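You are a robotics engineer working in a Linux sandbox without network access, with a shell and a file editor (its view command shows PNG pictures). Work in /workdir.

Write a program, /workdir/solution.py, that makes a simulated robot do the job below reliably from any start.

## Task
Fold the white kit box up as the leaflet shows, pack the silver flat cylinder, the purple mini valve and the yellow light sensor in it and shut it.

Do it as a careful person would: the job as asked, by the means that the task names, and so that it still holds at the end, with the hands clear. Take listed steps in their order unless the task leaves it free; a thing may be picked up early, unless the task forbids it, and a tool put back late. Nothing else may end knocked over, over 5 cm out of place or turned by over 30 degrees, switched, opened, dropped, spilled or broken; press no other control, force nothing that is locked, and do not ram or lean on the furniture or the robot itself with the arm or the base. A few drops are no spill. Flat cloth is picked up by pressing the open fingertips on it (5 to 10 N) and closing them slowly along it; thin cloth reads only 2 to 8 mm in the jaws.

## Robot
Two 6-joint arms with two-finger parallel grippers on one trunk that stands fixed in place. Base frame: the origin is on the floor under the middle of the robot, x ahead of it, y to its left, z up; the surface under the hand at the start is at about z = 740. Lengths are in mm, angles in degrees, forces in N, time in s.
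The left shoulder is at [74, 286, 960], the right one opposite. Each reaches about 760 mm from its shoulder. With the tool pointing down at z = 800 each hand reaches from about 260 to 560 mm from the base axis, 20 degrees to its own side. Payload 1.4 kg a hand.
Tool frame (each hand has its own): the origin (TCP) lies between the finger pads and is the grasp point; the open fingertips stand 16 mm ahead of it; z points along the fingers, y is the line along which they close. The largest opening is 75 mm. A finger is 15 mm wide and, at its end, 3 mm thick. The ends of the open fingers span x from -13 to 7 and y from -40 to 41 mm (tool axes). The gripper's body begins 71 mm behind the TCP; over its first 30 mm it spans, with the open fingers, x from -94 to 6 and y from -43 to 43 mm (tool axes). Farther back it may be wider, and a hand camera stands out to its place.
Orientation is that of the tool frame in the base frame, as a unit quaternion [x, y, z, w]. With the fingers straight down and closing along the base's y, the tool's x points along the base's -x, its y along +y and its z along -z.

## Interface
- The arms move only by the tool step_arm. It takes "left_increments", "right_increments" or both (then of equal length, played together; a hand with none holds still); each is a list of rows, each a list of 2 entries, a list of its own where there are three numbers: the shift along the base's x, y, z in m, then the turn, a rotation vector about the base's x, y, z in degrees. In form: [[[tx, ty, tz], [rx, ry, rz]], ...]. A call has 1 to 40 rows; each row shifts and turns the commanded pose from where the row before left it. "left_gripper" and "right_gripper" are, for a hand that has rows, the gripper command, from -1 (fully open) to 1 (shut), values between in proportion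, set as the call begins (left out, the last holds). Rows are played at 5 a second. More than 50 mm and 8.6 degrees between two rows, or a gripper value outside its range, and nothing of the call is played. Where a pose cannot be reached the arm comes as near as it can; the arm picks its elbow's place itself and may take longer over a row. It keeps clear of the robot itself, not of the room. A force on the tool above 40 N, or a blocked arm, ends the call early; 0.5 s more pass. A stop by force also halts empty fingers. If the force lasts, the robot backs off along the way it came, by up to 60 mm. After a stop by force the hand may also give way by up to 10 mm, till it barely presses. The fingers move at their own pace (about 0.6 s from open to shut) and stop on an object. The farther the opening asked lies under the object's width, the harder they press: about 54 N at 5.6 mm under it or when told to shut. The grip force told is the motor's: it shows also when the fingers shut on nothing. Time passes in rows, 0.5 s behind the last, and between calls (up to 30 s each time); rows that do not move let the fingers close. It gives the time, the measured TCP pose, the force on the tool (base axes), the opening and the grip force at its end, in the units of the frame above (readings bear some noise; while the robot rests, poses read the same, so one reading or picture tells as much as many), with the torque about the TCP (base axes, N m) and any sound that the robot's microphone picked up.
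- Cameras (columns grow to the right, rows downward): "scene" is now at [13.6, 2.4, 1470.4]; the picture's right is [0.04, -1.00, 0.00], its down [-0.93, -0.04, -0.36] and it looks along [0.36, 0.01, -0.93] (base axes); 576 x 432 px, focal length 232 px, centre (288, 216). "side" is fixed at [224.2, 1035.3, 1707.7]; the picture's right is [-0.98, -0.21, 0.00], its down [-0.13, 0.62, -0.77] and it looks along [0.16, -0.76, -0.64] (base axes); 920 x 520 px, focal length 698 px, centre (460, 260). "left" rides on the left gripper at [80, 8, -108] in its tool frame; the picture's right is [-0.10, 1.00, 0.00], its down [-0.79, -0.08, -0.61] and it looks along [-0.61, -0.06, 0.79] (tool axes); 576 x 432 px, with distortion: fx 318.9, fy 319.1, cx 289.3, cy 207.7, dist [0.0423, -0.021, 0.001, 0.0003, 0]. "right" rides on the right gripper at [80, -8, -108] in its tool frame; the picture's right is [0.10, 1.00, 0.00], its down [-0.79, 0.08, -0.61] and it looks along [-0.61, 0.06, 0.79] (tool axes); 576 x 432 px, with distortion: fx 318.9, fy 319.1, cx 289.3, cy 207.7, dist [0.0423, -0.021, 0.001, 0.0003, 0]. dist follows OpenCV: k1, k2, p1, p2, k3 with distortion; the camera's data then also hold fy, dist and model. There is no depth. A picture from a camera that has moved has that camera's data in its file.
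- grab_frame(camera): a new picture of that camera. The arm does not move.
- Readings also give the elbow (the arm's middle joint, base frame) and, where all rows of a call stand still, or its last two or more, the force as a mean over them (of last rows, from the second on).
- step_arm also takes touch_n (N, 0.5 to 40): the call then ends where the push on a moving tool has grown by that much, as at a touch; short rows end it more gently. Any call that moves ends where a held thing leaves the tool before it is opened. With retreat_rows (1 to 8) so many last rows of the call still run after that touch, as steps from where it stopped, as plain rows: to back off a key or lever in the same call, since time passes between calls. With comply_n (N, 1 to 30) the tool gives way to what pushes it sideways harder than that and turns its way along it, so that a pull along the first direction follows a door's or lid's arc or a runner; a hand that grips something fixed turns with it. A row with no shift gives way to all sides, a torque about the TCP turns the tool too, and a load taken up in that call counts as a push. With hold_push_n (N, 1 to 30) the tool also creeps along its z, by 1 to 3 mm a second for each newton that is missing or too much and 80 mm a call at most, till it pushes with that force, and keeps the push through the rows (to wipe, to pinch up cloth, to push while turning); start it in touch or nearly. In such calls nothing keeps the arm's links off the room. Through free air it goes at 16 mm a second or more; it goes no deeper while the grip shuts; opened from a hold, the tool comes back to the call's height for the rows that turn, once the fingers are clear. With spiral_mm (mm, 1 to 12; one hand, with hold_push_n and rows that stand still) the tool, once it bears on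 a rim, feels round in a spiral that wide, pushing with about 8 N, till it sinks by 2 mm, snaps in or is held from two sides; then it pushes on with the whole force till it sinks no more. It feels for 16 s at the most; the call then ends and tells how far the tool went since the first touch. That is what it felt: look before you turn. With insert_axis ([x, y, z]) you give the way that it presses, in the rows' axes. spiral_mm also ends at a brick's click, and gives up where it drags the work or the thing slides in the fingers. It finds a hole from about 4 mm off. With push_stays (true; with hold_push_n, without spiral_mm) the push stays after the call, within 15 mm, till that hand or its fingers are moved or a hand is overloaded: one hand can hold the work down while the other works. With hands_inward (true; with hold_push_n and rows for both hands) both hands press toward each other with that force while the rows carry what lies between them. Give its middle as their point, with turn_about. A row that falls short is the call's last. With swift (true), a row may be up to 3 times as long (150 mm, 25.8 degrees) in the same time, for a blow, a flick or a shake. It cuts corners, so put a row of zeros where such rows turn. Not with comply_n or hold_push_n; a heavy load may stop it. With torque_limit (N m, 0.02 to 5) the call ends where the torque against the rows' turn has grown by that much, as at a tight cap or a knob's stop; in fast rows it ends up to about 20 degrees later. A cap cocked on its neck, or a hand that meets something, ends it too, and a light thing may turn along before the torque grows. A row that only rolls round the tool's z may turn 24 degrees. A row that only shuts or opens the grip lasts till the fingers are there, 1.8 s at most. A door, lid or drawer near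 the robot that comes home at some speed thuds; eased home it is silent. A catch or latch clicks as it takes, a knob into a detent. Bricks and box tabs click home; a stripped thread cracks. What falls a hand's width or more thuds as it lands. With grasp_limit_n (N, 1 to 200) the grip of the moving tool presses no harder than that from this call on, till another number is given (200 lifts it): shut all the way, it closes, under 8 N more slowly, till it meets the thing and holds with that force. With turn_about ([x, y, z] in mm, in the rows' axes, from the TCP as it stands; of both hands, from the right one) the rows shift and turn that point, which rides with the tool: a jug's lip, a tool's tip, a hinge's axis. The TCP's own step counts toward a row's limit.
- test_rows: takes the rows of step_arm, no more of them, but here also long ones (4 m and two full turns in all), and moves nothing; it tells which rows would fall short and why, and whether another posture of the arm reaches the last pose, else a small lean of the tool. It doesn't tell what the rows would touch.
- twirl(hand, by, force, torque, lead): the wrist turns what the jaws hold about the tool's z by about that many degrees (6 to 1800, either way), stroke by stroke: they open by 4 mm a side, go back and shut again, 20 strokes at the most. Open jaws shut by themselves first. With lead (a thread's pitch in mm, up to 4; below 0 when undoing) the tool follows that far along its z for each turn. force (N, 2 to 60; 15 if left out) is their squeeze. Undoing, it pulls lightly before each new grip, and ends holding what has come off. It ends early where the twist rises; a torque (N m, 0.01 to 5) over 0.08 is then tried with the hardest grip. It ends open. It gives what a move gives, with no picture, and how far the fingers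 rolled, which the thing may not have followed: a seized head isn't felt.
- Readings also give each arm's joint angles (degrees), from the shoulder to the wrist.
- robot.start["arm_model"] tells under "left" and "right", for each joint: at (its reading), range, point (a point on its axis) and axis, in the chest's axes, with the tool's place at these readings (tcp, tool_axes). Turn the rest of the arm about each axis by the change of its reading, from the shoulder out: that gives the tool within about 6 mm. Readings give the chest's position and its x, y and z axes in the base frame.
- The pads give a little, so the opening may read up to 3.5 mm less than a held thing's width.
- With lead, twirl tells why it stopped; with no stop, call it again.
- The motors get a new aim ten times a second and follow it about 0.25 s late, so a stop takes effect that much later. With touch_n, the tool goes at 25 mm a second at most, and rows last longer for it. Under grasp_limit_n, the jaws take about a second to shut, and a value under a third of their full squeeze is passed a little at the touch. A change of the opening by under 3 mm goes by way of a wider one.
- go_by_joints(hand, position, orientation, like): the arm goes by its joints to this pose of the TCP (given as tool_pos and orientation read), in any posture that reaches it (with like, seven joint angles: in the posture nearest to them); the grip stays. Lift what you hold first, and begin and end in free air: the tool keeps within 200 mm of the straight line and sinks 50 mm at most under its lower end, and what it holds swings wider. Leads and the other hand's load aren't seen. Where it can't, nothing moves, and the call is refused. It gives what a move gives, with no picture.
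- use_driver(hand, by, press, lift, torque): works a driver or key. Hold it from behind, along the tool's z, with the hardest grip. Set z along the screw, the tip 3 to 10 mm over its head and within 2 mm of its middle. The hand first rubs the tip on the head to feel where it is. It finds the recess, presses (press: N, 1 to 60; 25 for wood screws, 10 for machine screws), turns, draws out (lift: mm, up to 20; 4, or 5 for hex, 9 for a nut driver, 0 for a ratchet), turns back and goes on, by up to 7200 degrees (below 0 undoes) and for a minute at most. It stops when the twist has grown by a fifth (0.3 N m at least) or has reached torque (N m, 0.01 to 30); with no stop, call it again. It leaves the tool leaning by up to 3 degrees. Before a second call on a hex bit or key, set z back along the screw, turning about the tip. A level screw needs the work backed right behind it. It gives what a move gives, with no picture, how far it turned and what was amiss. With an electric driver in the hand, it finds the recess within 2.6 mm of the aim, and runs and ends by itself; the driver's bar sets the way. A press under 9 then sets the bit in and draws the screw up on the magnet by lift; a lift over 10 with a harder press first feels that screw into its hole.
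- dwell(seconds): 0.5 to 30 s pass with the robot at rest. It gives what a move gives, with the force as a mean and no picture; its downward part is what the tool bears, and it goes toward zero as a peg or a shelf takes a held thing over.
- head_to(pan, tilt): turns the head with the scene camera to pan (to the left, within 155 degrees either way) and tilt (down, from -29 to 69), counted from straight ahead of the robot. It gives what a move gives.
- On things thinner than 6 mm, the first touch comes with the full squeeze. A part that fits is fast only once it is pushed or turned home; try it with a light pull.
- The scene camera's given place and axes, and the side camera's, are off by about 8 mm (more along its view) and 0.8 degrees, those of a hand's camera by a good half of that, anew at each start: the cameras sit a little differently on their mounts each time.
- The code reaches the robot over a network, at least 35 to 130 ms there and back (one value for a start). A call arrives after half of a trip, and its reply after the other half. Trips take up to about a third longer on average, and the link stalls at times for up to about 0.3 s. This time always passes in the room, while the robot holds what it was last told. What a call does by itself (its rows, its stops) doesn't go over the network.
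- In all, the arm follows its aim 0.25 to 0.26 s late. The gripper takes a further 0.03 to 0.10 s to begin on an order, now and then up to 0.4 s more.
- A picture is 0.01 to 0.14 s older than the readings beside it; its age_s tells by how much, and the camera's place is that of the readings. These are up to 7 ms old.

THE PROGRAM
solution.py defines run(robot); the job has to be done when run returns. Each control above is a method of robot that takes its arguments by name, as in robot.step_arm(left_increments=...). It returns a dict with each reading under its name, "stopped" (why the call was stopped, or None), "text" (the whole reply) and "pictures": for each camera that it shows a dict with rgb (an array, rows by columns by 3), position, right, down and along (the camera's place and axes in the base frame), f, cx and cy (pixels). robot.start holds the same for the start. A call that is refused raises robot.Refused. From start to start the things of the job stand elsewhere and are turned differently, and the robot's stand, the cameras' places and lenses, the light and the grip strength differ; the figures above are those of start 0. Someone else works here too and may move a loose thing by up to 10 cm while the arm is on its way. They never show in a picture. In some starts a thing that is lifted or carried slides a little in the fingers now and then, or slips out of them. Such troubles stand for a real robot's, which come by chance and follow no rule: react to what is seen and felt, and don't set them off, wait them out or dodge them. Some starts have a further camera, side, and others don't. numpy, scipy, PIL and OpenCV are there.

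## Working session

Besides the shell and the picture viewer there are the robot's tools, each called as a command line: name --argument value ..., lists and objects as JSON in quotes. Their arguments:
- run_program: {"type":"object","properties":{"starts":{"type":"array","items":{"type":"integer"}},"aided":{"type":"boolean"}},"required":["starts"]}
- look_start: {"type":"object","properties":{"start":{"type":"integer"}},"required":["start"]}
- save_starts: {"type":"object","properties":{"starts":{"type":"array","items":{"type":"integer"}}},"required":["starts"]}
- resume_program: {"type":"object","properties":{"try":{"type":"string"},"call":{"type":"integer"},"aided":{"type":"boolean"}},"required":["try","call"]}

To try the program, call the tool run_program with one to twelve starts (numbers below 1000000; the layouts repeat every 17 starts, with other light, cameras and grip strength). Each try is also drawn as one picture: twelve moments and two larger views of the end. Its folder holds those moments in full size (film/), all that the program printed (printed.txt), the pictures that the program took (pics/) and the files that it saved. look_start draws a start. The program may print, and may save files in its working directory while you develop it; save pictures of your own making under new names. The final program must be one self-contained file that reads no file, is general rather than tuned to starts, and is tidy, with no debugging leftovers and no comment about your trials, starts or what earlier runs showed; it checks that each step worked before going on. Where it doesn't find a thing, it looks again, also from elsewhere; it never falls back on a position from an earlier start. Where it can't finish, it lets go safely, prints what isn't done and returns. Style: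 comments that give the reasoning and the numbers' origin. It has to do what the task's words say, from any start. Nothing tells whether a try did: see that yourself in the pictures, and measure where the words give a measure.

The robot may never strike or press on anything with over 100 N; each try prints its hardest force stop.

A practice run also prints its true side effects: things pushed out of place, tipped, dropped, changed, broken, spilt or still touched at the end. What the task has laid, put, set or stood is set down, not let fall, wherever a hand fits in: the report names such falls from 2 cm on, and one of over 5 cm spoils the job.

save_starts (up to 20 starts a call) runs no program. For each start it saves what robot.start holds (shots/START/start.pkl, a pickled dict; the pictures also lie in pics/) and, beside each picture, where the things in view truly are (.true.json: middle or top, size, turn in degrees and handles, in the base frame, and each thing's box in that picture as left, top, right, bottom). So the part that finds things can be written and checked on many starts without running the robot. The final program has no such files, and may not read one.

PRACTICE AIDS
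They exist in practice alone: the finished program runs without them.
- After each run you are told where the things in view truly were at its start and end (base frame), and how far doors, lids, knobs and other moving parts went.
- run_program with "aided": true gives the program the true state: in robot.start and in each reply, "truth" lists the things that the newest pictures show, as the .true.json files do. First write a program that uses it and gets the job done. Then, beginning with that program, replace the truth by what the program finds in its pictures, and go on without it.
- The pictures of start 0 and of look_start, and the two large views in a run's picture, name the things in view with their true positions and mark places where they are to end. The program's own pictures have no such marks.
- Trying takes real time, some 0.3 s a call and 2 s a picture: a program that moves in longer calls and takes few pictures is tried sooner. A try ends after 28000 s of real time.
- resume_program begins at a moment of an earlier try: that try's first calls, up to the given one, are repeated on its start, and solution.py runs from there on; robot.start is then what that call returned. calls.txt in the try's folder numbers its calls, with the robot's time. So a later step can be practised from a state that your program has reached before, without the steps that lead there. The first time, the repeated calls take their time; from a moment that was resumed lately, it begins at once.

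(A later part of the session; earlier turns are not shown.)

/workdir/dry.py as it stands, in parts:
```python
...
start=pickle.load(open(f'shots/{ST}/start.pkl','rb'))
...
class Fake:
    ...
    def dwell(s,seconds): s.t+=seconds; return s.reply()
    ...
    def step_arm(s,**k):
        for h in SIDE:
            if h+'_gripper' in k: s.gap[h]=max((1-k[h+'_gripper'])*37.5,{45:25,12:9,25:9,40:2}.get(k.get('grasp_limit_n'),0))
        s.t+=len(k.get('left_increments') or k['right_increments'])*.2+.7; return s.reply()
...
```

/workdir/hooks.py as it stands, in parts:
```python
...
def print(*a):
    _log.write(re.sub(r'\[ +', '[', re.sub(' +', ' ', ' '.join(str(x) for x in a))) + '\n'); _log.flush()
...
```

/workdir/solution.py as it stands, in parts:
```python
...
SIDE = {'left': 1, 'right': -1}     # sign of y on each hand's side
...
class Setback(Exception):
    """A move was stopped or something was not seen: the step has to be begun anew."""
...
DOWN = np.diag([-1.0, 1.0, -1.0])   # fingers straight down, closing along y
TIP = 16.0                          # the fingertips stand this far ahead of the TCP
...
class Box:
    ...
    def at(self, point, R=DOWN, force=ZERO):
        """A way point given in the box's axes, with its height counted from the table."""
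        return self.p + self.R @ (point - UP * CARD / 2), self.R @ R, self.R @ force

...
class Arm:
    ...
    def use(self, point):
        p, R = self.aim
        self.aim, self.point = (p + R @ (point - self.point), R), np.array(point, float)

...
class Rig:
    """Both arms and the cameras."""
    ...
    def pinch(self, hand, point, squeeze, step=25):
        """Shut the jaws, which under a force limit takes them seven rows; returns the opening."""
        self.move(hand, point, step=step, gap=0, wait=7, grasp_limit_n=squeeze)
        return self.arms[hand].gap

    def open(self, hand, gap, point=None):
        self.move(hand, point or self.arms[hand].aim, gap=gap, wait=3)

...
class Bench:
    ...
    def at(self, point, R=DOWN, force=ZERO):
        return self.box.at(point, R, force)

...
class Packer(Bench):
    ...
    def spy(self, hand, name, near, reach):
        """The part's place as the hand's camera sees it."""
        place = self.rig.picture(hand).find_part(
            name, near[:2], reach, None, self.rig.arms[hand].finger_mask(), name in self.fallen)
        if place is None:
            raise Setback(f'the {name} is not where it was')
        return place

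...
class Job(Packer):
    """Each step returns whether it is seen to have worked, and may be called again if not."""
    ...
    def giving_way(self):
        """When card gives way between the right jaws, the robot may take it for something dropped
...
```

```bash
cd /workdir && cat -n src/7_fold.py | sed -n 440,800p
```

```text
   440	
   441	    def pin_for_lid(self):
   442	        self.pin('right', 0, -17, tool(90, 37), 20)
   443	
   444	    def look_at_lid(self, *guesses):
   445	        """The scene camera sees the whole lid, of which the working hand sees only the end."""
   446	        known = {name: self.box.angle[name] for name in LID}
   447	        return self.look('scene', *[{**known, **guess} for guess in guesses])
   448	
   449	    def raise_lid(self):
   450	        """Take the flap between the fingers and bring the back wall up square by the lid."""
   451	        rig, arm = self.rig, self.rig.arms['left']
   452	        flat = self.box.spot('flap', [0, 323.5, 0])[0][2] < TABLE + 45
   453	        start = np.array([5, 4, 0] if flat else [self.box.angle[name] for name in LID])
   454	        raised = np.maximum([20, 22, 0], start * [1, 1, 0])
   455	
   456	        def bent(angles):
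   457	            return self.box.bent(dict(zip(LID, angles)))
   458	
   459	        def under(angles, short=0, low=0):
   460	            slant = self.box.R @ rot_x(-50) @ DOWN
   461	            p = bent(angles).spot('flap', [25, 323.5, -1.5])[0] + 21 * slant[:, 2]
   462	            return p - low * UP + short * self.box.R[:, 1], slant
   463	
   464	        def held(*angles, short=0, taut=0):
   465	            # A pull along the lid makes the back wall's crease give rather than the lid's.
   466	            p, R = bent(angles).spot('flap', [25, 303.5 + short, 0])
   467	            return p, R @ ASKEW, bent(angles).spot('lid', ZERO)[1] @ [0, 3 * taut, 2 * taut]
   468	
   469	        # The open jaws take in an end that is up to 20 mm lower or higher than it was seen.
   470	        arm.use([1, 37.5, TIP])
   471	        self.travel('left', under(start, 45, -10), 75, 60 + 3 * start[0])
   472	        rig.move('left', under(start, 38, 8))
   473	        rig.settle('left')
   474	        if flat:
   475	            # A flat end is lifted off the table by tipping the tray, and laid on the lower finger.
   476	            self.take_front_wall()
   477	            rig.move('right', self.on_front_wall(14), turn=3)
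   478	        rig.move('left', under(start, 0, 8), step=10)
   479	        if flat:
   480	            rig.move('right', self.on_front_wall(), turn=3)
   481	            self.leave_front_wall()
   482	        self.pin_for_lid()
   483	        arm.use([1, 20, TIP])
   484	        rig.move('left', *map(under, np.linspace(start, raised, 4)), step=12, gap=40)
   485	        arm.use([0, 0, TIP])
   486	        if rig.pinch('left', held(*raised), 40, step=4) < 1:
   487	            rig.open('left', 30)
   488	            rig.move('left', held(*raised, short=60))
   489	        else:
   490	            way = ((35, 22, -8), (50, 24, -17), (60, 25, -25),
   491	                   (70, 27, -33), (80, 28, -41), (91, 30, -50))
   492	            rig.move('left', *[held(*each, taut=min(each[0] / 70, 1)) for each in way
   493	                               if each[0] > raised[0]], step=12)
   494	            rig.insist('left', rounds=2)
   495	            rig.dwell(3)
   496	            rig.move('left', held(80, 26, -40, taut=0.5), held(70, 22, -32), held(55, 18, -24),
   497	                     held(42, 16, -18), step=20)
   498	            rig.open('left', 30)
   499	            rig.move('left', held(42, 16, -18, short=60))
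   500	        guess = {'back': (0, 20, 30, 40, 50), 'lid': (10, 24), 'flap': -17}
   501	        return self.look_at_lid({}, guess)['back'] > 22
   502	
   503	    def fold_wing(self, s):
   504	        """Pinch the wing from its outer end and wind it in with the wrist, like an ear."""
   505	        rig, name = self.rig, named('wing', s)
   506	        self.pin_for_lid()
   507	        rig.arms['left'].use([0, 0, TIP])
   508	
   509	        def to(angle, short=0, wrist=None):
   510	            p = self.box.bent({name: angle}).spot(name, [119 * s, 251.7 + short, 0])[0]
   511	            R = self.box.bent({name: angle if wrist is None else wrist}).spot(name, ZERO)[1]
   512	            return p, R @ END_ON @ rot_z(90 - 90 * s)
   513	
   514	        # Square on the near wing, the gripper's body would meet the robot's plate.
   515	        start = self.box.angle[name]
   516	        wrist = next((a for a in np.arange(max(start, 45 * (s < 0)), start + 60, 3)
   517	                      if rig.arms['left'].room(*to(start, 45, a)) > 5), start + 60)
   518	        p, R = to(start, 55, wrist)
   519	        self.travel('left', (p + [40, 0, 50], R), 44, 150)
   520	        rig.move('left', (p, R), to(start, 25, wrist))
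   521	        rig.settle('left')
   522	        rig.move('left', to(start, 0, wrist), step=10)
   523	        rig.pinch('left', to(wrist), 40)
   524	        rig.move('left', *[to(a) for a in np.linspace(wrist, 152, 13)[1:]], turn=7)
   525	        rig.dwell(20)
   526	        rig.move('left', *[to(a) for a in np.linspace(152, 90, 6)[1:]], turn=7)
   527	        rig.open('left', 25)
   528	        rig.move('left', to(90, 110))
   529	        # Only a square wing finds its way in between the sides.
   530	        return self.look_at_lid({name: range(0, 100, 22), 'lid': (12, 24)})[name] > 78
   531	
   532	    def fold_flap(self):
   533	        """Fold the flap only a little past square: its spring is what will keep the lid shut."""
   534	        rig = self.rig
   535	        self.pin_for_lid()
   536	        rig.arms['left'].use([0, 0, TIP])
   537	        start, back = self.box.angle['flap'], self.box.angle['back']
   538	
   539	        def to(flap, back, short=0):
   540	            p, R = self.box.bent({'flap': flap, 'back': back}).spot('flap', [-10, 303.5 + short, 0])
   541	            return p, R @ ASKEW
   542	
   543	        self.travel('left', to(start, back, 55), 44, 150)
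   544	        rig.move('left', to(start, back, 35))
   545	        rig.settle('left')
   546	        rig.move('left', to(start, back), step=10)
   547	        rig.pinch('left', to(start, back), 40)
   548	        # The lid is let down meanwhile, or the hand would end up over the other one.
   549	        rig.move('left', *[to(a, np.interp(a, [30, 98], [back, 12]))
   550	                           for a in np.linspace(start, 98, 12)[1:]], turn=7)
   551	        rig.dwell(5)
   552	        rig.move('left', *[to(*each) for each in np.linspace([98, 12], [55, 28], 5)[1:]], turn=7)
   553	        rig.open('left', 30)
   554	        rig.move('left', to(55, 28, 45))
   555	        self.park('left')
   556	        guess = {'back': (15, 25, 35), 'lid': (12, 24), 'flap': (52, start)}
   557	        return self.look_at_lid(guess)['flap'] > 35
   558	
   559	    def push_lid(self):
   560	        """Push the lid over from behind until the wings have entered and the flap hangs over the
   561	        front wall. The right hand holds the front wall down until the flap needs its place."""
   562	        rig = self.rig
   563	        self.pin('right', -10, -74, rot_y(-15) @ rot_x(42) @ DOWN, 10, 48)
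   564	        if abs(self.where('right')[2] - 52) > 10:
   565	            raise Setback('the fingers have missed the top of the front wall')
   566	        rig.arms['left'].use([1, 0, TIP])
   567	        start = self.box.angle['back'], self.box.angle['lid']
   568	        # From here on the hands keep high enough for a lid that springs up again.
   569	        self.expect(SPRUNG[-1])
   570	
   571	        def to(back, lid, r, push=0, short=0):
   572	            box = self.box.bent({'back': back, 'lid': lid})
   573	            p, R = box.spot('lid', [10, 129.6 + r, -3.5 - short])
   574	            pitch = np.interp(back + lid, [35, 60, 115, 152], [8, 20, 40, 50])
   575	            return p, self.box.R @ rot_x(pitch - 90) @ DOWN, push * R[:, 2]
   576	
   577	        p, R, _ = to(*start, 110, short=15)
   578	        self.travel('left', (p - 110 * R[:, 2] + 70 * UP, R), 0, 150)
   579	        rig.move('left', (p - 90 * R[:, 2], R), (p, R))
   580	        rig.settle('left')
   581	        way = ((45, 14, 97, 1.3), (55, 16, 90, 1.5), (65, 17, 82, 1.7), (78, 20, 76, 2),
   582	               (90, 24, 75, 2.3))
   583	        rig.move('left', to(*start, 110),
   584	                 *[to(*each) for each in way if sum(each[:2]) > sum(start)], step=12)
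   585	        rig.move('left', to(90, 32, 76, 2.7), to(90, 40, 77, 3), to(90, 48, 78, 3),
   586	                 to(90, 54, 78, 3), step=6)
   587	        p, R = rig.arms['right'].aim
   588	        self.pins.pop('right')
   589	        rig.move('right', *[(p + self.box.R @ d, R) for d in (ZERO, [0, -40, 25], [0, -60, 70])])
   590	        rig.move('left', to(90, 62, 78, 3), step=5)
   591	
   592	    def tuck_flap(self):
   593	        """Tuck the flap in behind the front wall and press the lid level."""
   594	        rig, right, left = self.rig, self.rig.arms['right'], self.rig.arms['left']
   595	        self.push_lid()
   596	        offset = ZERO
   597	
   598	        def to(v, z, push=0, press=0, lean=0):
   599	            return self.at([0, v, z] + offset, rot_x(lean) @ DOWN, [0, push, -press])
   600	
   601	        # The right hand's inner finger takes over the lid, with the outer one before the flap.
   602	        right.use([1, -30, TIP])
   603	        rig.swing('right', to(-105, 160), 60)
   604	        rig.move('right', to(-101, 125, lean=4))
   605	        rig.settle('right')
   606	        rig.move('right', to(-99, 102, 0, 1.3, 4), step=6)
   607	        # The left fingers stand behind the back wall, or the light box would slide off the push.
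   608	        p, R = left.aim
   609	        left.use([-5, 0, TIP])
   610	        rig.move('left', left.aim, (p + self.box.R @ [0, 50, 25], R), (self.at([0, 120, 90])[0], R))
   611	        R = tool(-90, 41)
   612	        rig.swing('left', self.at([0, 120, 50], R), 50)
   613	        for v, z, step in ((96, 16, 25), (88, 11, 4)):
   614	            rig.move('left', self.at([0, v, z], R), step=step)
   615	            rig.settle('left')
   616	        rig.move('left', self.at([0, 88, 7.5], R, -4 * UP), self.at([0, 88, 7.5], R, [0, -2, -15]),
   617	                 step=4)
   618	        offset = np.array([0, np.clip(self.where('left')[1] - 88, -4, 4), 0])
   619	        # The outer pad folds the flap back until it lies flat on it, its edge over the opening.
   620	        rig.move('right', to(-90, 95, 0, 1.3, 4), to(-85, 89, 0.5, 1.4, 4), step=5)
   621	        rig.move('right', to(-78, 87, 4, 2.2, 3), to(-70, 85, 7, 2.8, 2), to(-61, 84, 9, 3.3),
   622	                 step=3)
   623	        if self.where('right')[1] > -38:
   624	            raise Setback('the flap does not hold the hand back')
   625	        # The pads don't slide on card, so hand, flap and lid turn as one about the lid's hinge.
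   626	        hinge, (p, R) = self.at([0, 86, 49.5])[0], right.aim
   627	        turn = self.box.R @ rot_x(np.degrees((self.where('right')[2] - 60) / 140)) @ self.box.R.T
   628	        p = np.r_[p[:2], right.tip()[0][2]]
   629	        rig.move('right', (hinge + turn @ (p - hinge), turn @ R, turn @ right.force),
   630	                 step=3, turn=1.5)
   631	        # The flap's edge is inside. The outer pad has to come right off it before the hand leans
   632	        # back, or it draws the flap out again; so the hand pulls against its inner finger's grip.
   633	        u, v, _ = self.where('right')
   634	        rig.move('right', self.at([u, v - 3, 58], rot_x(5) @ DOWN, [0, 3, -3.5]), step=2, turn=1.5)
   635	        right.use([1, 30, TIP])
   636	        (u, v, z), (p, R) = self.where('right'), right.tip()
   637	        right.use([1, 37.5, TIP])
   638	        right.aim = (p + 7.5 * R[:, 1], R)
   639	        rig.move('right', self.at([u, v, min(z + 2, 67)], rot_x(5) @ DOWN, [0, -2, -2.4]),
   640	                 gap=75, step=2, wait=3)
   641	        rig.move('right', self.at([u, v, 61], rot_x(-5) @ DOWN, [0, -1.5, -3]), turn=3)
   642	        for push in (6, 10, 15):
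   643	            rig.move('right', self.at([u, v, 51], rot_x(-5) @ DOWN, -push * UP), step=3)
   644	            if self.where('right')[2] < 52:
   645	                break
   646	        self.rise('right', 120)
   647	        self.rise('left', 120)
   648	
   649	    def parts_show(self):
   650	        """If the flap does not hold, the lid springs right up and the coloured parts are seen."""
   651	        self.park()
   652	        self.rig.dwell(3)
   653	        view = self.scene()
   654	        return any(view.find_part(name, self.box.p[:2], 90) is not None
   655	                   for name, (colour, _) in PARTS.items() if colour != 'metal')
   656	
   657	    def feel_lid(self):
   658	        """The height at which a pressing fingertip comes to rest over the box: about 45 mm on a
   659	        lid that is right down, and 36 mm or less if there is none."""
   660	        self.pin('right', 0, -45, tool(30, 5), 9, 50)
   661	        height = self.where('right')[2]
   662	        self.park()
   663	        return height
   664	
   665	    def shut(self):
   666	        """Shut the lid if it is open, then feel that it is level and see that it stays so."""
   667	        self.bends = [*SPRUNG, SHUT]
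   668	        if self.parts_show() or self.feel_lid() < 39:
   669	            self.look_at_lid({}, *SPRUNG)
   670	            # Farther than this from its place, the box leaves the hands no room behind it.
   671	            if not self.lies_at(self.lid_place, 27):
   672	                self.shift_tray()
   673	            self.tuck_flap()
   674	            if self.parts_show():
   675	                raise Setback('the lid has sprung open')
   676	        return 39 < self.feel_lid() < 55 and not self.parts_show()
   677	
   678	    def choose_places(self):
   679	        """Where the box is to lie for the tray's folds, and where for the lid's.
   680	
   681	        Nearer than x = 368 the hands meet the robot's plate, and beyond 385 the far side is out
   682	        of reach. A fingertip needs 15 mm of table beside the near side, or else none at all. The
   683	        box is turned and moved from there only as far as it takes to keep off the leaflet.
   684	        """
   685	        # The robot keeps off its plate by its own readings, which cost 2.4 mm a degree of error.
   686	        edge, errors = self.table.edge, self.rig.arms['right'].errors
   687	        nearest = 368 + np.clip(2.4 * (errors[3] + errors[4]) - 6, 0, 12)
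   688	        x = max(nearest, edge + 155 if edge <= 232 else min(edge + 126, 376))
   689	
   690	        def best(places, outermost):
   691	            def merit(place):
   692	                box = Box(*place)
   693	                clear = self.table.clearance(np.array([box.at(p)[0] for p in outermost]))
   694	                return min(clear, 18) - length((place - places[0]) * [0.3, 0.1, 1])
   695	            return max(places, key=merit)
   696	
   697	        # The outermost points are the blank's far corners and those of the hands at work there.
   698	        self.work_place = best(np.array(list(product([x], (-65, -80, -95), (0, 2, 4, 6)))),
   699	                               [[128, 261, 0], [128, 180, 0], [140, 120, 0], [165, -15, 10]])
   700	        self.lid_place = best(np.array([(x, -103, 16) for x in (404, 401, 398)]), [[203, 175, 90]])
   701	
   702	    def steps(self):
   703	        """(what is to be done, the step, its arguments, how often it may be tried)"""
   704	        yield 'finding the blank', self.begin, (), 2
   705	        yield 'calibrating the arms', self.calibrate, (self.first_sights,), 3
   706	        self.choose_places()
   707	        yield 'clearing the way', self.clear_the_way, (), 12
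   708	        yield 'sliding the blank into reach', self.slide, (self.work_place,), 7
   709	        yield 'calibrating the arms', self.calibrate, (self.working_sights,), 3
   710	        yield 'sliding the blank into reach', self.slide, (self.work_place, 9), 4
   711	        if self.overhangs():
   712	            yield 'folding the sides up', self.loosen_overhang, (), 3
   713	        else:
   714	            yield 'folding the sides up', self.loosen_side, (-1,), 5
   715	        yield 'folding the sides up', self.loosen_side, (1,), 5
   716	        for s in (1, -1):
   717	            yield 'folding the sides up', self.fold_side, (s,), 3
   718	        for hand, s in (('right', -1), ('right', 1), ('left', 1), ('left', -1)):
   719	            yield 'folding the ears in', self.fold_ear, (hand, s), 3
   720	        yield 'folding the front wall up', self.loosen_front, (), 8
   721	        yield 'folding the front wall up', self.raise_front, (), 3
   722	        yield 'locking the inner wall', self.roll_front, (), 4
   723	        yield 'raising the lid', self.shift_tray, (), 3
   724	        yield 'raising the lid', self.raise_lid, (), 4
   725	        for s in (1, -1):
   726	            yield 'folding the wings in', self.fold_wing, (s,), 3
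   727	        yield 'folding the flap in', self.fold_flap, (), 3
   728	        for name in PARTS:
   729	            yield f'packing the {name}', self.pack, (name,), 8
   730	        yield 'shutting the lid', self.shut, (), 6
   731	
   732	    def begin(self):
   733	        self.find_blank()
   734	        if abs(self.box.place[2]) > 90:
   735	            self.rig.mirror()
   736	            self.head = None
   737	            self.box = None
   738	            self.find_blank()
   739	        return True
   740	
   741	    def let_go(self):
   742	        """Free both hands without pulling on the card, and take them away."""
   743	        rig = self.rig
   744	        for arm in rig.arms.values():
   745	            arm.let_rest()
   746	        if self.held:
   747	            hand, name, _, (p, R), gap = self.held
   748	            if abs(rig.arms[hand].gap - gap) < 8:
   749	                self.put(p, R, self.safe_height())
   750	            else:
   751	                self.fallen.add(name)
   752	            self.held = None
   753	        for hand, arm in rig.arms.items():
   754	            p, R = arm.aim
   755	            if hand not in self.pins and p[2] < TABLE + self.safe_height():
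   756	                rig.open(hand, min(arm.gap + 16, 75))
   757	                back = next((d for d in (55, 35, 15) if arm.room(p - d * R[:, 2], R) > 2), 0)
   758	                rig.move(hand, (p - back * R[:, 2], R), step=12)
   759	        self.park()
   760	        for hand in SIDE:
   761	            rig.anchor(hand)
   762	
   763	    def attempt(self, step, arguments, tries):
   764	        """Try a step until it works. A fit that breaks down on a poor picture is a setback too."""
   765	        upset = False
   766	        for self.tried in range(tries):
   767	            try:
   768	                if upset:
   769	                    self.let_go()
   770	                    if self.box:
   771	                        self.find_box()
   772	                    upset = False
   773	                if step(*arguments):
   774	                    return True
   775	            except (Setback, ValueError, IndexError) as setback:
   776	                print(f'Beginning the step anew: {setback}.')
   777	                upset = True
   778	        return False
   779	
   780	
   781	def run(robot):
   782	    job = Job(robot)
   783	    for what, *step in job.steps():
   784	        if not job.attempt(*step):
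   785	            print(f'Not done: {what}, and all that comes after it.')
   786	            break
   787	    for _ in range(3):
   788	        try:
   789	            return job.let_go()
   790	        except Setback as setback:
   791	            print(f'The hands are not clear yet: {setback}.')
```

```bash
cd /workdir && export OMP_NUM_THREADS=1 && ./build && (for s in 0 4 9; do (timeout 200 python3 dry.py $s > /tmp/dry_$s.txt 2>&1 &) ; done; sleep 45; tail -n 40 /tmp/dry_0.txt; tail -n 22 /tmp/dry_4.txt)
```

```text
begin()                    joint 10
   sights right 4
   sights left 4
calibrate                  joint 10
places [368. -65.   0.] [ 404 -103   16] edge 207.0 far 592.0 box [ 336. -121.   -1.] {'sil': array([525., 406.,  67.]), 'pur': array([ 571., -339.,  -53.]), 'yel': array([ 548., -484.,  134.])} 0.0
clear_the_way()           
slide(array([368., -65.,   joint 10 table 23
   sights right 8
   sights left 8
calibrate                  joint 10 plate 46
slide(array([368., -65.,  
loosen_side(-1,)           joint 11 plate 31 table 20
loosen_side(1,)            joint 32 plate 14!(loosen_side:70 [-105   58  -68]) table 20
fold_side(1,)              joint 26 table 17
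fold_side(-1,)             joint 27 plate 15!(fold_side:140 [-105   58  -68]) table 22
fold_ear('right', -1)      joint 8 plate 49 table 18
fold_ear('right', 1)       joint 28
fold_ear('left', 1)        joint 18 table 19 l:back(fold_ear:165/travel:69)
fold_ear('left', -1)       joint 10 plate 41
loosen_front()             joint 30 table 16
raise_front()              joint 34 table 21
SETBACK the jaws missed the front wall ['roll_front:405', 'close_inner_wall:355']
roll_front()               joint 10 table 15 r:inner(roll_front:392/level_inner_wall:313) r:front(let_go:756) r:top(let_go:756) l:base(let_go:759/park:87)
shift_tray()               joint 11 r:inner(shift_tray:436) r:front(shift_tray:436) r:top(shift_tray:436)
raise_lid()                arms 4!(raise_lid:492 (27, np.int64(92), (10, 10))) joint 28 plate 42 table 15 r:front(raise_lid:477) r:top(raise_lid:477) r:inner(raise_lid:477) l:flap(raise_lid:484)
fold_wing(1,)              joint 12 l:lid(fold_wing:524) l:flap(fold_wing:524)
fold_wing(-1,)             joint 19 plate 20!(fold_wing:522 [-38 -37 -20]) l:flap(fold_wing:524) l:lid(fold_wing:524)
fold_flap()                joint 10 plate 44 l:flap(fold_flap:549) l:lid(fold_flap:549)
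   put silver flat cylinder [399.9 -88.6 106. ] tilt 10
pack('silver flat cylinder joint 4 table 19 r:base(pack:220/park:87)
   put purple mini valve [446.3 -90.9 -74. ] tilt 10
pack('purple mini valve',) joint 8 table 22
   put yellow light sensor [ 361.7 -115.1  -74. ] tilt 20
pack('yellow light sensor' joint 5 table 20
shut()                     arms 26 joint 4 plate 24!(shut:673/tuck_flap:595 [ 102   24 -130]) table 18 l:lid(shut:673/tuck_flap:595) l:flap(shut:673/tuck_flap:595) l:wing+(shut:673/tuck_flap:595) l:wing-(shut:673/tuck_flap:595) l:back(shut:673/tuck_flap:614)
time 1123 calls 340
fold_side(-1,)             joint 27 plate 15!(fold_side:140 [-105   58  -68]) table 22
fold_ear('right', -1)      joint 8 plate 49 table 18
fold_ear('right', 1)       joint 28
fold_ear('left', 1)        joint 18 table 19 l:back(fold_ear:165/travel:69)
fold_ear('left', -1)       joint 10 plate 41
loosen_front()             joint 30 table 16
raise_front()              joint 34 table 21
SETBACK the jaws missed the front wall ['roll_front:405', 'close_inner_wall:355']
roll_front()               joint 10 table 15 r:inner(roll_front:392/level_inner_wall:313) r:front(let_go:756) r:top(let_go:756) l:base(let_go:759/park:87)
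shift_tray()               joint 11 r:inner(shift_tray:436) r:front(shift_tray:436) r:top(shift_tray:436)
raise_lid()                arms 4!(raise_lid:492 (27, np.int64(92), (10, 10))) joint 28 plate 42 table 15 r:front(raise_lid:477) r:top(raise_lid:477) r:inner(raise_lid:477) l:flap(raise_lid:484)
fold_wing(1,)              joint 12 l:lid(fold_wing:524) l:flap(fold_wing:524)
fold_wing(-1,)             joint 19 plate 20!(fold_wing:522 [-38 -37 -20]) l:flap(fold_wing:524) l:lid(fold_wing:524)
fold_flap()                joint 10 plate 44 l:flap(fold_flap:549) l:lid(fold_flap:549)
   put silver flat cylinder [ 450.4 -105.3  -74. ] tilt 0
pack('silver flat cylinder joint 10 table 19 r:base(pack:220/park:87)
   put purple mini valve [ 361.7 -115.1  106. ] tilt 10
pack('purple mini valve',) joint 4 table 22
   put yellow light sensor [399.9 -88.6 106. ] tilt 10
pack('yellow light sensor' joint 4 table 22
shut()                     arms 26 joint 4 plate 24!(shut:673/tuck_flap:595 [ 102   24 -130]) table 18 l:lid(shut:673/tuck_flap:595) l:flap(shut:673/tuck_flap:595) l:wing+(shut:673/tuck_flap:595) l:wing-(shut:673/tuck_flap:595) l:back(shut:673/tuck_flap:614)
time 1158 calls 353
```

```bash
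cd /workdir && cat -n src/4_arm.py | sed -n 150,390p
```

```text
   150	    def swing(self, p, R):
   151	        """Commands along a straight line in joint angles, which never leaves their ranges."""
   152	        q0, q1 = self.goal, self.solve(p, R)
   153	        n = int(np.ceil(max(1, (abs(q1 - q0) / [4, 4, 5, 7, 7, 7]).max())))
   154	        self.aim = (p, R)
   155	        return [self.lead(q0 + t * (q1 - q0), ZERO) for t in fractions(n, True)]
   156	
   157	    def rows(self, commands):
   158	        """The commands as rows of step_arm, within its 50 mm and 8.6 degrees."""
   159	        rows, poses = [], [forward(self.hand, q) for q in (self.command, *commands)]
   160	        for (p0, R0, _), (p1, R1, _) in zip(poses, poses[1:]):
   161	            shift, spin = p1 - p0, rotation_vector(R1 @ R0.T)
   162	            n = int(np.ceil(max(1, length(shift) / 48, length(spin) / 8.4)))
   163	            rows += [[(shift / n / 1000).tolist(), (spin / n).tolist()]] * n
   164	        return rows
   165	
   166	    def add_sight(self, view, fit, lie):
   167	        """Keep where the camera stood over the blank; lie numbers the blank's resting places."""
   168	        to_box = np.kron(np.eye(2), fit.box.R.T)
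   169	        # No sight is trusted to better than 0.5 mm and 0.12 degrees.
   170	        covariance = to_box @ fit.covariance @ to_box.T + np.diag([0.5**2] * 3 + [0.12**2] * 3)
   171	        self.sights.append((lie, self.q + self.bend(self.q, ZERO),
   172	                            fit.box.R.T @ (view.p - fit.box.p), fit.box.R.T @ view.R,
   173	                            np.linalg.inv(np.linalg.cholesky(covariance))))
   174	        self.brightest = np.maximum(self.brightest, view.light)
   175	        self.finger_pixels = np.array([self.find_finger(end) for end in FINGER_ENDS])
   176	
   177	    def finger_mask(self):
   178	        """The pixels that the open gripper takes up in its own camera's picture."""
   179	        dark = np.uint8(self.brightest < 0.55 * np.percentile(self.brightest, 80))
   180	        return cv2.dilate(dark, np.ones((7, 7), np.uint8)) > 0
   181	
   182	    def fingers_view(self, errors):
   183	        self.lens.p, self.lens.R = self.camera((ZERO, np.eye(3)), errors)
   184	        return self.lens
   185	
   186	    def find_finger(self, end):
   187	        """The pixel of a finger's end. Only the fingers are dark in every picture."""
   188	        view = self.fingers_view(0 * self.errors)
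   189	        guess = view.project(end)
   190	        along = guess - view.project(end * [1, 1.03, 0.4])
   191	        along /= length(along)
   192	        across = np.array([-along[1], along[0]])
   193	        a, b = np.arange(-60, 45, 0.25), np.arange(-55, 55, 0.25)
   194	        pixels = guess + a[:, None, None] * along + b[None, :, None] * across
   195	        grey = map_coordinates(self.brightest, [pixels[..., 1], pixels[..., 0]], order=1)
   196	        pieces = label(grey < (np.percentile(grey, 3) + np.median(grey)) / 2)[0]
   197	        finger = pieces == np.bincount(pieces[0][pieces[0] > 0], minlength=1).argmax()
   198	        last = np.nonzero(finger.sum(1) >= 12)[0][-1]
   199	        return guess + a[last] * along + b[finger[last - 8]].mean() * across
   200	
   201	    def misfit(self, errors, lies):
   202	        """How badly these errors and places of the blank explain the sights, in expected sizes."""
   203	        # The shoulder's x goes with the wrist pitch's zero, by 4 mm a degree.
   204	        terms = [(errors - 4 * errors[3] * np.eye(len(errors))[6]) / ERROR_SIZES]
   205	        for lie, bent, p, R, weight in self.sights:
   206	            box, tcp = Box(*lies[lie]), self.bent_pose(bent, errors)
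   207	            camera_p, camera_R = self.camera(tcp, errors)
   208	            seen = p + R @ camera_R.T @ (tcp[0] - camera_p)
   209	            terms.append(weight @ np.r_[box.R.T @ (tcp[0] - box.p) - seen,
   210	                                        rotation_vector(box.R.T @ camera_R @ R.T)])
   211	        if self.finger_pixels is not None:
   212	            shown = self.fingers_view(errors).project(FINGER_ENDS)
   213	            terms.append((shown - self.finger_pixels).ravel() / 0.4)
   214	        return np.hstack(terms)
   215	
   216	    def set_errors(self, errors):
   217	        self.errors = errors
   218	        p, R = self.true_pose(self.goal, self.force)
   219	        self.aim = (p + R @ self.point, R)
   220	
   221	
   222	# ---------------------------------------------------------------------------------------------
   223	# The robot's controls
   224	# ---------------------------------------------------------------------------------------------
   225	
   226	class Mirror:
   227	    """The robot as seen in a mirror at y = 0.
   228	
   229	    Robot and blank are both symmetric, so a blank with its lid to the right is folded just as
   230	    one with its lid to the left, with the hands swapped.
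   231	    """
   232	    PLACE, TURN = np.array([1, -1, 1]), np.array([-1, 1, -1, 1])
   233	
   234	    def __init__(self, robot):
   235	        self.robot, self.start = robot, self.reply(robot.start)
   236	
   237	    @staticmethod
   238	    def name(key):
   239	        hand, bar, rest = key.partition('_')
   240	        return OTHER.get(hand, hand) + bar + rest
   241	
   242	    def reply(self, real):
   243	        reply = {self.name(key): value for key, value in real.items()}
   244	        for hand in SIDE:
   245	            if hand + '_tool_pos' in reply:
   246	                reply[hand + '_tool_pos'] = reply[hand + '_tool_pos'] * self.PLACE
   247	                reply[hand + '_orientation'] = reply[hand + '_orientation'] * self.TURN
   248	        reply['pictures'] = {self.name(camera): self.picture(picture)
   249	                             for camera, picture in real.get('pictures', {}).items()}
   250	        return reply
   251	
   252	    def picture(self, real):
   253	        return {**real, **{key: real[key] * self.PLACE for key in ('position', 'down', 'along')},
   254	                'right': real['right'] * -self.PLACE, 'rgb': real['rgb'][:, ::-1],
   255	                'cx': real['rgb'].shape[1] - 1 - real['cx'],
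   256	                'dist': real.get('dist', 0) * np.array([1, 1, 1, -1, 1])}
   257	
   258	    def step_arm(self, **arguments):
   259	        for key in arguments:
   260	            if key.endswith('_increments'):
   261	                arguments[key] = (np.array(arguments[key]) * [self.PLACE, -self.PLACE]).tolist()
   262	        return self.reply(self.robot.step_arm(**{self.name(k): v for k, v in arguments.items()}))
   263	
   264	    def go_by_joints(self, hand, position, orientation, like):
   265	        return self.reply(self.robot.go_by_joints(
   266	            hand=OTHER[hand], position=(position * self.PLACE).tolist(),
   267	            orientation=(orientation * self.TURN).tolist(), like=like))
   268	
   269	    def grab_frame(self, camera):
   270	        return self.reply(self.robot.grab_frame(camera=self.name(camera)))
   271	
   272	    def dwell(self, seconds):
   273	        return self.reply(self.robot.dwell(seconds=seconds))
   274	
   275	    def head_to(self, pan, tilt):
   276	        return self.reply(self.robot.head_to(pan=-pan, tilt=tilt))
   277	
   278	
   279	class Rig:
   280	    """Both arms and the cameras."""
   281	
   282	    def __init__(self, robot):
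   283	        self.robot, self.refused = robot, robot.Refused
   284	        self.arms = {hand: Arm(hand, robot.start) for hand in SIDE}
   285	        self.clicks = 0
   286	        self.adrift = set()     # hands whose commanded pose is only roughly known
   287	
   288	    def mirror(self):
   289	        """Go on in the mirror. Joint angles count the same way on both arms."""
   290	        self.robot, real = Mirror(self.robot), self.arms
   291	        self.arms = {hand: Arm(hand, self.robot.start) for hand in SIDE}
   292	        for hand, arm in self.arms.items():
   293	            arm.q, arm.command = real[OTHER[hand]].q, real[OTHER[hand]].command
   294	            arm.let_rest()
   295	
   296	    def take(self, reply):
   297	        for arm in self.arms.values():
   298	            arm.read(reply)
   299	        self.clicks += sum(line.count('click') for line in reply['text'].split('\n')
   300	                           if line.startswith('heard'))
   301	
   302	    def play(self, plans, gaps=None, wait=1, **options):
   303	        """Send each hand's commands, then wait rows for the arm and the jaws to get there."""
   304	        rows = {hand: self.arms[hand].rows(commands) for hand, commands in plans.items()}
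   305	        count = max(map(len, rows.values())) + wait
   306	        for hand in rows:
   307	            rows[hand] += [[[0, 0, 0], [0, 0, 0]]] * (count - len(rows[hand]))
   308	        options.update({hand + '_gripper': 1 - gap / 37.5 for hand, gap in (gaps or {}).items()})
   309	        for first in range(0, count, 40):
   310	            try:
   311	                reply = self.robot.step_arm(**{hand + '_increments': rows[hand][first:first + 40]
   312	                                               for hand in rows}, **options)
   313	            except self.refused as refusal:
   314	                raise Setback(str(refusal))
   315	            for hand, commands in plans.items():
   316	                self.arms[hand].command = commands[-1]
   317	            self.take(reply)
   318	            if reply['stopped'] or 'out of reach' in reply['text']:
   319	                # After a stop the robot takes both measured poses for its commands.
   320	                for hand in SIDE if reply['stopped'] else plans:
   321	                    self.arms[hand].command = self.arms[hand].q
   322	                    self.adrift.add(hand)
   323	                reason = reply['stopped'] or 'an arm fell short of its pose'
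   324	                raise (Slip if 'left the tool' in reason else Setback)(reason)
   325	
   326	    def anchor(self, hand):
   327	        """Rows only add to the commanded pose; a move by the joints, in free air, sets it anew."""
   328	        if hand in self.adrift:
   329	            command = self.arms[hand].command
   330	            p, R, _ = forward(hand, command)
   331	            with suppress(self.refused):
   332	                self.take(self.robot.go_by_joints(
   333	                    hand=hand, position=p.tolist(), like=np.insert(command, 2, 0).tolist(),
   334	                    orientation=Rotation.from_matrix(R).as_quat().tolist()))
   335	                self.adrift.remove(hand)
   336	
   337	    def move(self, hand, *way, step=25, turn=6, gap=None, wait=1, **options):
   338	        self.play({hand: self.arms[hand].line(way, step, turn)},
   339	                  None if gap is None else {hand: gap}, wait, **options)
   340	
   341	    def swing(self, hand, point, gap=None):
   342	        self.play({hand: self.arms[hand].swing(*point[:2])}, None if gap is None else {hand: gap})
   343	
   344	    def pinch(self, hand, point, squeeze, step=25):
   345	        """Shut the jaws, which under a force limit takes them seven rows; returns the opening."""
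   346	        self.move(hand, point, step=step, gap=0, wait=7, grasp_limit_n=squeeze)
   347	        return self.arms[hand].gap
   348	
   349	    def open(self, hand, gap, point=None):
   350	        self.move(hand, point or self.arms[hand].aim, gap=gap, wait=3)
   351	
   352	    def settle(self, hand):
   353	        """Bring the working point within 1.8 mm of its aim, in free air."""
   354	        arm = self.arms[hand]
   355	        for _ in range(3):
   356	            if length(arm.tip()[0] - arm.aim[0]) > 1.8:
   357	                self.play({hand: arm.nudge()})
   358	
   359	    def insist(self, *hands, rounds=3):
   360	        """Push harder, by the arms' 0.15 N a millimetre, while the work holds them back sideways.
   361	
   362	        Returns the push that was added for the first hand.
   363	        """
   364	        arms = {hand: self.arms[hand] for hand in hands}
   365	        before = arms[hands[0]].force
   366	        for _ in range(rounds):
   367	            lags = {hand: (arm.aim[0] - arm.tip()[0]) * [1, 1, 0] for hand, arm in arms.items()}
   368	            if max(map(length, lags.values())) < 4:
   369	                break
   370	            self.play({hand: arm.line([(*arm.aim, arm.force + np.clip(0.15 * lags[hand], -2, 2))])
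   371	                       for hand, arm in arms.items()})
   372	        return arms[hands[0]].force - before
   373	
   374	    def dwell(self, seconds):
   375	        self.take(self.robot.dwell(seconds=seconds))
   376	
   377	    def picture(self, camera):
   378	        view = View(self.robot.grab_frame(camera=camera)['pictures'][camera])
   379	        if camera in SIDE:
   380	            arm = self.arms[camera]
   381	            tcp = arm.true_pose(arm.q, arm.load)
   382	            view.p, view.R = arm.camera(tcp, arm.errors)
   383	            view.pivot = tcp[0]
   384	        return view
   385	
   386	
```

```bash
cd /workdir && cat -n src/5_bench.py | sed -n 1,200p; cat x_snap.py; ls runs | tail -14
```

```text
     1	# ---------------------------------------------------------------------------------------------
     2	# Getting about, looking and calibrating
     3	# ---------------------------------------------------------------------------------------------
     4	
     5	# Out to the sides, the hands are clear of the work and of the scene camera's view of it.
     6	PARK = {hand: (np.array([109, 576 * s, 970.0]), tool(80 * s)) for hand, s in SIDE.items()}
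     7	# The first head pose shows the whole table; the others are for what is not seen from there.
     8	HEAD_POSES = ((0, 60), (25, 55), (-25, 55), (0, 45), (0, 69))
     9	TABLE_MIDDLE = np.array([450.0, 0.0])
    10	
    11	
    12	class Bench:
    13	    """The rig with what it knows of the table and the box."""
    14	
    15	    def __init__(self, robot):
    16	        self.rig = Rig(robot)
    17	        self.box = self.table = self.head = None
    18	        self.scene_mount = (ZERO, np.eye(3))    # the scene camera's error, in its own axes
    19	        self.lies, self.rough_lies = [], []     # the blank's places during calibration
    20	        self.pins = {}                          # hand: where it presses the box down
    21	        self.bends = [{}]                       # angles that hinges may have gone to unseen
    22	        self.tried = 0                          # earlier tries of the step at hand
    23	
    24	    def at(self, point, R=DOWN, force=ZERO):
    25	        return self.box.at(point, R, force)
    26	
    27	    def where(self, hand):
    28	        """The working point, in the box's axes."""
    29	        return self.box.local(self.rig.arms[hand].tip()[0])
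    30	
    31	    def room(self, hand, p, R, gap=75):
    32	        """How freely the hand stands with its fingertips at p: the least of the degrees left to
    33	        its joints and half the millimetres to the table, the leaflet, the plate and the box."""
    34	        room = self.rig.arms[hand].readings(p, R, [0, 0, TIP])[1]
    35	        if room < 0:
    36	            return room
    37	        points = hand_points(gap) @ R.T + p - TIP * R[:, 2]
    38	        clear = min(self.table.clearance(points), points[:, 2].min() - TABLE + 8,
    39	                    self.box.distance(points) + 8)
    40	        return min(room, clear / 2)
    41	
    42	    def overhead(self, hand, p, R, height):
    43	        """The pose lifted to a height, and drawn toward the shoulder if out of reach there."""
    44	        inward = rot_z(heading(shoulder(hand) - p))[:, 0]
    45	        for share, back in product((1, 0.75, 0.5), range(0, 240, 20)):
    46	            lifted = np.r_[p[:2], max(p[2], TABLE + share * height)] + back * inward
    47	            if self.rig.arms[hand].room(lifted, R) > 4:
    48	                return lifted, R
    49	        return p, R
    50	
    51	    def lift_off(self, hand, height):
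    52	        """Commands that take off any push and then go up."""
    53	        arm = self.rig.arms[hand]
    54	        self.pins.pop(hand, None)
    55	        p, R = arm.aim
    56	        if p[2] > TABLE + height - 2 and not arm.force.any():
    57	            return []
    58	        return arm.line([(p, R), self.overhead(hand, p, R, min(height, p[2] - TABLE + 40)),
    59	                         self.overhead(hand, p, R, height)])
    60	
    61	    def rise(self, hand, height=90):
    62	        commands = self.lift_off(hand, height)
    63	        if commands:
    64	            self.rig.play({hand: commands})
    65	
    66	    def travel(self, hand, point, gap=None, height=90):
    67	        """Go up to a safe height, swing across, and come down to the point."""
    68	        arm = self.rig.arms[hand]
    69	        self.rise(hand, height)
    70	        self.rig.anchor(hand)
    71	        above = self.overhead(hand, *point[:2], height)
    72	        commands = arm.swing(*above)
    73	        if length(above[0] - point[0]) > 1:
    74	            commands += arm.line([point])
    75	        self.rig.play({hand: commands}, None if gap is None else {hand: gap})
    76	
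    77	    def safe_height(self):
    78	        """40 mm over the highest card."""
    79	        top = max(outline[:, 2].max() for outline in self.box.outlines()) if self.box else TABLE
    80	        return max(130, top - TABLE + 40)
    81	
    82	    def park(self, *hands):
    83	        for hand in hands or SIDE:
    84	            arm = self.rig.arms[hand]
    85	            arm.use([0, 0, TIP])
    86	            if length(arm.aim[0] - PARK[hand][0]) > 40:
    87	                self.travel(hand, PARK[hand], 75, self.safe_height())
    88	
    89	    def pin(self, hand, u, v, R, push, z=0):
    90	        """Hold the box down with the shut fingers, on card that lies z above the table."""
    91	        if self.pins.get(hand) == (u, v):
    92	            return
    93	        self.rise(hand)
    94	        self.rig.arms[hand].use([2, 0, TIP])
    95	        self.travel(hand, self.at([u, v, 90], R), 0)
    96	        self.rig.move(hand, self.at([u, v, z + 14], R))
    97	        self.rig.settle(hand)
    98	        self.rig.move(hand, self.at([u, v, z + 2], R), self.at([u, v, z + 3], R, -push * UP),
    99	                      step=4)
   100	        # Each millimetre that the card lies higher than thought adds about a newton.
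   101	        felt = self.where(hand)[2] - 1.5
   102	        if abs(felt - z - 3) > 3:
   103	            self.rig.move(hand, self.at([u, v, felt], R, -push * UP), step=4)
   104	        self.pins[hand] = (u, v)
   105	
   106	    def scene(self, head=HEAD_POSES[0]):
   107	        if head != self.head:
   108	            self.rig.robot.head_to(pan=head[0], tilt=head[1])
   109	            self.rig.dwell(0.5)
   110	            self.head = head
   111	        view = self.rig.picture('scene')
   112	        view.p, view.R = view.p + view.R @ self.scene_mount[0], view.R @ self.scene_mount[1]
   113	        view.pivot = view.p if self.box is None else self.box.p
   114	        return view
   115	
   116	    def find_blank(self):
   117	        """Find the flat blank anywhere on the table, and the table round it."""
   118	        self.park()
   119	        for head in HEAD_POSES:
   120	            view = self.scene(head)
   121	            place = view.find_box([None], TABLE_MIDDLE, 400, range(0, 360, 4))
   122	            if place is not None:
   123	                self.box = Box(*place)
   124	                self.table = Table(view, self.box)
   125	                return
   126	        raise Setback('the blank is not in sight')
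   127	
   128	    def find_box(self):
   129	        """Find the box again after it has been moved."""
   130	        self.park()
   131	        last, hinges = self.box.place, list(self.bends[0])
   132	        shapes = [self.box.bent(angles).angle for angles in self.bends]
   133	        for head in HEAD_POSES:
   134	            reach, turn = (150, 45) if head == HEAD_POSES[0] else (300, 180)
   135	            yaws = last[2] + np.arange(-turn, turn, 3)
   136	            place = self.scene(head).find_box(shapes, last[:2], reach, yaws, hinges, [last])
   137	            if place is not None:
   138	                self.box = Box(*place, self.box.angle)
   139	                return
   140	        raise Setback('the box is not in sight')
   141	
   142	    def look(self, camera, *guesses):
   143	        """Correct the box's place from a picture, and measure the hinges named in the guesses.
   144	
   145	        A fit only finds edges near its start, so the guesses list angles to start from.
   146	        """
   147	        view = self.scene() if camera == 'scene' else self.rig.picture(camera)
   148	        hinges = sorted({name for guess in guesses for name in guess})
   149	        starts = [dict(zip(guess, angles)) for guess in guesses or [{}]
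   150	                  for angles in product(*map(np.atleast_1d, guess.values()))]
   151	        reaches = (5, 3, 2, 2) if camera == 'scene' else (14, 8, 5, 3)
   152	        doubt = [6, 6, 1.5, 0.3, 0.3, 2] + [8] * len(hinges)
   153	        fit = max((view.fit(self.box.bent(start), reaches, doubt, hinges) for start in starts),
   154	                  key=lambda each: each.support)
   155	        if len(fit.hits) < 25 or fit.share < 0.3:
   156	            raise Setback('the box is not where it was')
   157	        self.box = Box(*fit.box.place, fit.box.angle)
   158	        return self.box.angle
   159	
   160	    def first_sights(self, hand):
   161	        """Poses from which the hand's camera sees the blank's middle, wherever it lies."""
   162	        middle = self.at([0, 70 + 50 * SIDE[hand], 0])[0]
   163	        toward = heading(middle - shoulder(hand))
   164	        poses = []
   165	        for turn, roll in ((0, 0), (-35, 0), (35, 0), (0, 60), (0, -60), (-18, 30), (18, -30)):
   166	            # The fingers leave the camera's view free round this line of the tool.
   167	            options = [(middle - R @ [-30, 0, 150], R)
   168	                       for R in (tool(toward + turn, tilt, roll) for tilt in (8, 16, 24, 32, 40))]
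   169	            poses += [pose for pose in options if self.room(hand, *pose) > 12][:1]
   170	        return poses[:4]
   171	
   172	    def working_sights(self, hand):
   173	        """Poses round the blank with the wrist turned as it will be in the folding."""
   174	        s = SIDE[hand]
   175	        poses = [(self.box.p + [u, 70 + s * v, z], R) for u, v, z, R in (
   176	            (-40, 150, 190, tool(-40 * s, 5)), (60, 160, 110, tool(-90 * s, 20)),
   177	            (-110, 150, 100, tool(-90 * s, 20)), (-60, 230, 80, rot_x(-45 * s) @ DOWN),
   178	            (60, 200, 70, rot_x(-35 * s) @ DOWN), (-60, 60, 90, rot_x(-20 * s) @ DOWN),
   179	            (0, 40, 110, tool(-45 * s, 25, 60 * s)), (-40, 170, 70, tool(-30 * s, -5)))]
   180	        return [pose for pose in poses if self.room(hand, *pose) > 4]
   181	
   182	    def calibrate(self, poses):
   183	        """Fit both arms' errors, the blank's place and the scene camera to sights of the blank."""
   184	        self.lies.append(self.box.place)
   185	        self.rough_lies.append(self.box.place)
   186	        for hand in ('right', 'left'):
   187	            arm, planned, good = self.rig.arms[hand], poses(hand), 0
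   188	            for pose in planned:
   189	                # Each sight corrects the arm's model, and with it the reach.
   190	                if arm.room(*pose) < 0:
   191	                    continue
   192	                self.travel(hand, pose, 75, 70)
   193	                view = self.rig.picture(hand)
   194	                # Before its first sight the wrist may be 6 degrees off, too far for one fit.
   195	                turns = [(0, 0)] + [(4, 0), (-4, 0), (0, 4), (0, -4)] * (good == 0)
   196	                fit = max((view.fit(self.box.moved(np.r_[ZERO, turn, 0], view.pivot),
   197	                                    (30, 20, 14, 10, 6, 4, 3), [20, 20, 20, 5, 5, 5])
   198	                           for turn in turns), key=lambda each: len(each.hits))
   199	                if len(fit.hits) > 70 and fit.share > 0.55:
   200	                    arm.add_sight(view, fit, len(self.lies) - 1)
_move = Rig.move
def move(s, hand, *way, **k):
    _move(s, hand, *way, **k)
    f = inspect.currentframe().f_back
    if f.f_code.co_name in ('tuck_flap', 'loosen_front'):
        real = lambda h: OTHER[h] if isinstance(s.robot, Mirror) else h
        cams = ['side'] if 'side' in D.spy.start['pictures'] else []
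        cams += ['scene', real('left')] if f.f_code.co_name == 'tuck_flap' else [real('right')]
        for c in cams:
            D.spy.grab_frame(camera=c); t = news()
            if t: print('    snap', D.spy.n, c, t)
Rig.move = move
071_start113
071_start99
072_start103
072_start105
072_start110
072_start111
072_start112
072_start116
072_start117
072_start122
072_start133
072_start139
072_start77
072_start99
```

```bash
cd /workdir && export OMP_NUM_THREADS=1 && cat > x_fault.py <<'EOF'
import hashlib
def coin():
    return hashlib.md5(np.ascontiguousarray(D.spy.start['pictures']['scene']['rgb']).tobytes()).digest()[0] % 2
DONE = set()
_close = Job.close_inner_wall
def close_inner_wall(s):
    if coin() and 'close' not in DONE:
        DONE.add('close'); print('INJECT close')
        rig, arm = s.rig, s.rig.arms['right']; arm.use([1, -5, TIP])
        with s.giving_way(): rig.pinch('right', s.at([-10, -85, 16], DOWN), 12, step=4)
        rig.dwell(3)
        with s.giving_way(): rig.open('right', 45, s.at([-10, -90, 30]))
        raise Setback('injected')
    return _close(s)
Job.close_inner_wall = close_inner_wall
_move = Rig.move
def move(s, hand, *way, **k):
    _move(s, hand, *way, **k)
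    f = inspect.currentframe().f_back
    if f.f_code.co_name == 'tuck_flap' and hand == 'left' and len(way) == 2 and k.get('step') == 4 and 'tuck' not in DONE:
        DONE.add('tuck'); print('INJECT tuck')
        for h in SIDE:
            s.arms[h].command = s.arms[h].command
        raise Setback('injected')
Rig.move = move
EOF
sed -i 's/{45:25,12:9,25:9,40:2}/{45:25,12:9,25:9,40:(9 if "roll_front" in where() else 2)}/' dry.py
X=x_fault.py ./build dev && tail -n 5 solution.py && timeout 100 python3 dry.py 0 2>&1 | grep -E 'SETBACK|roll_front\(\)|never|time|Error' | cut -c1-200
```

```text
        for h in SIDE:
            s.arms[h].command = s.arms[h].command
        raise Setback('injected')
Rig.move = move
RESUME = None
roll_front()               joint 34 r:inner(roll_front:392/level_inner_wall:313) r:front(roll_front:405/close_inner_wall:359) r:top(roll_front:405/close_inner_wall:359)
time 1113 calls 343
```

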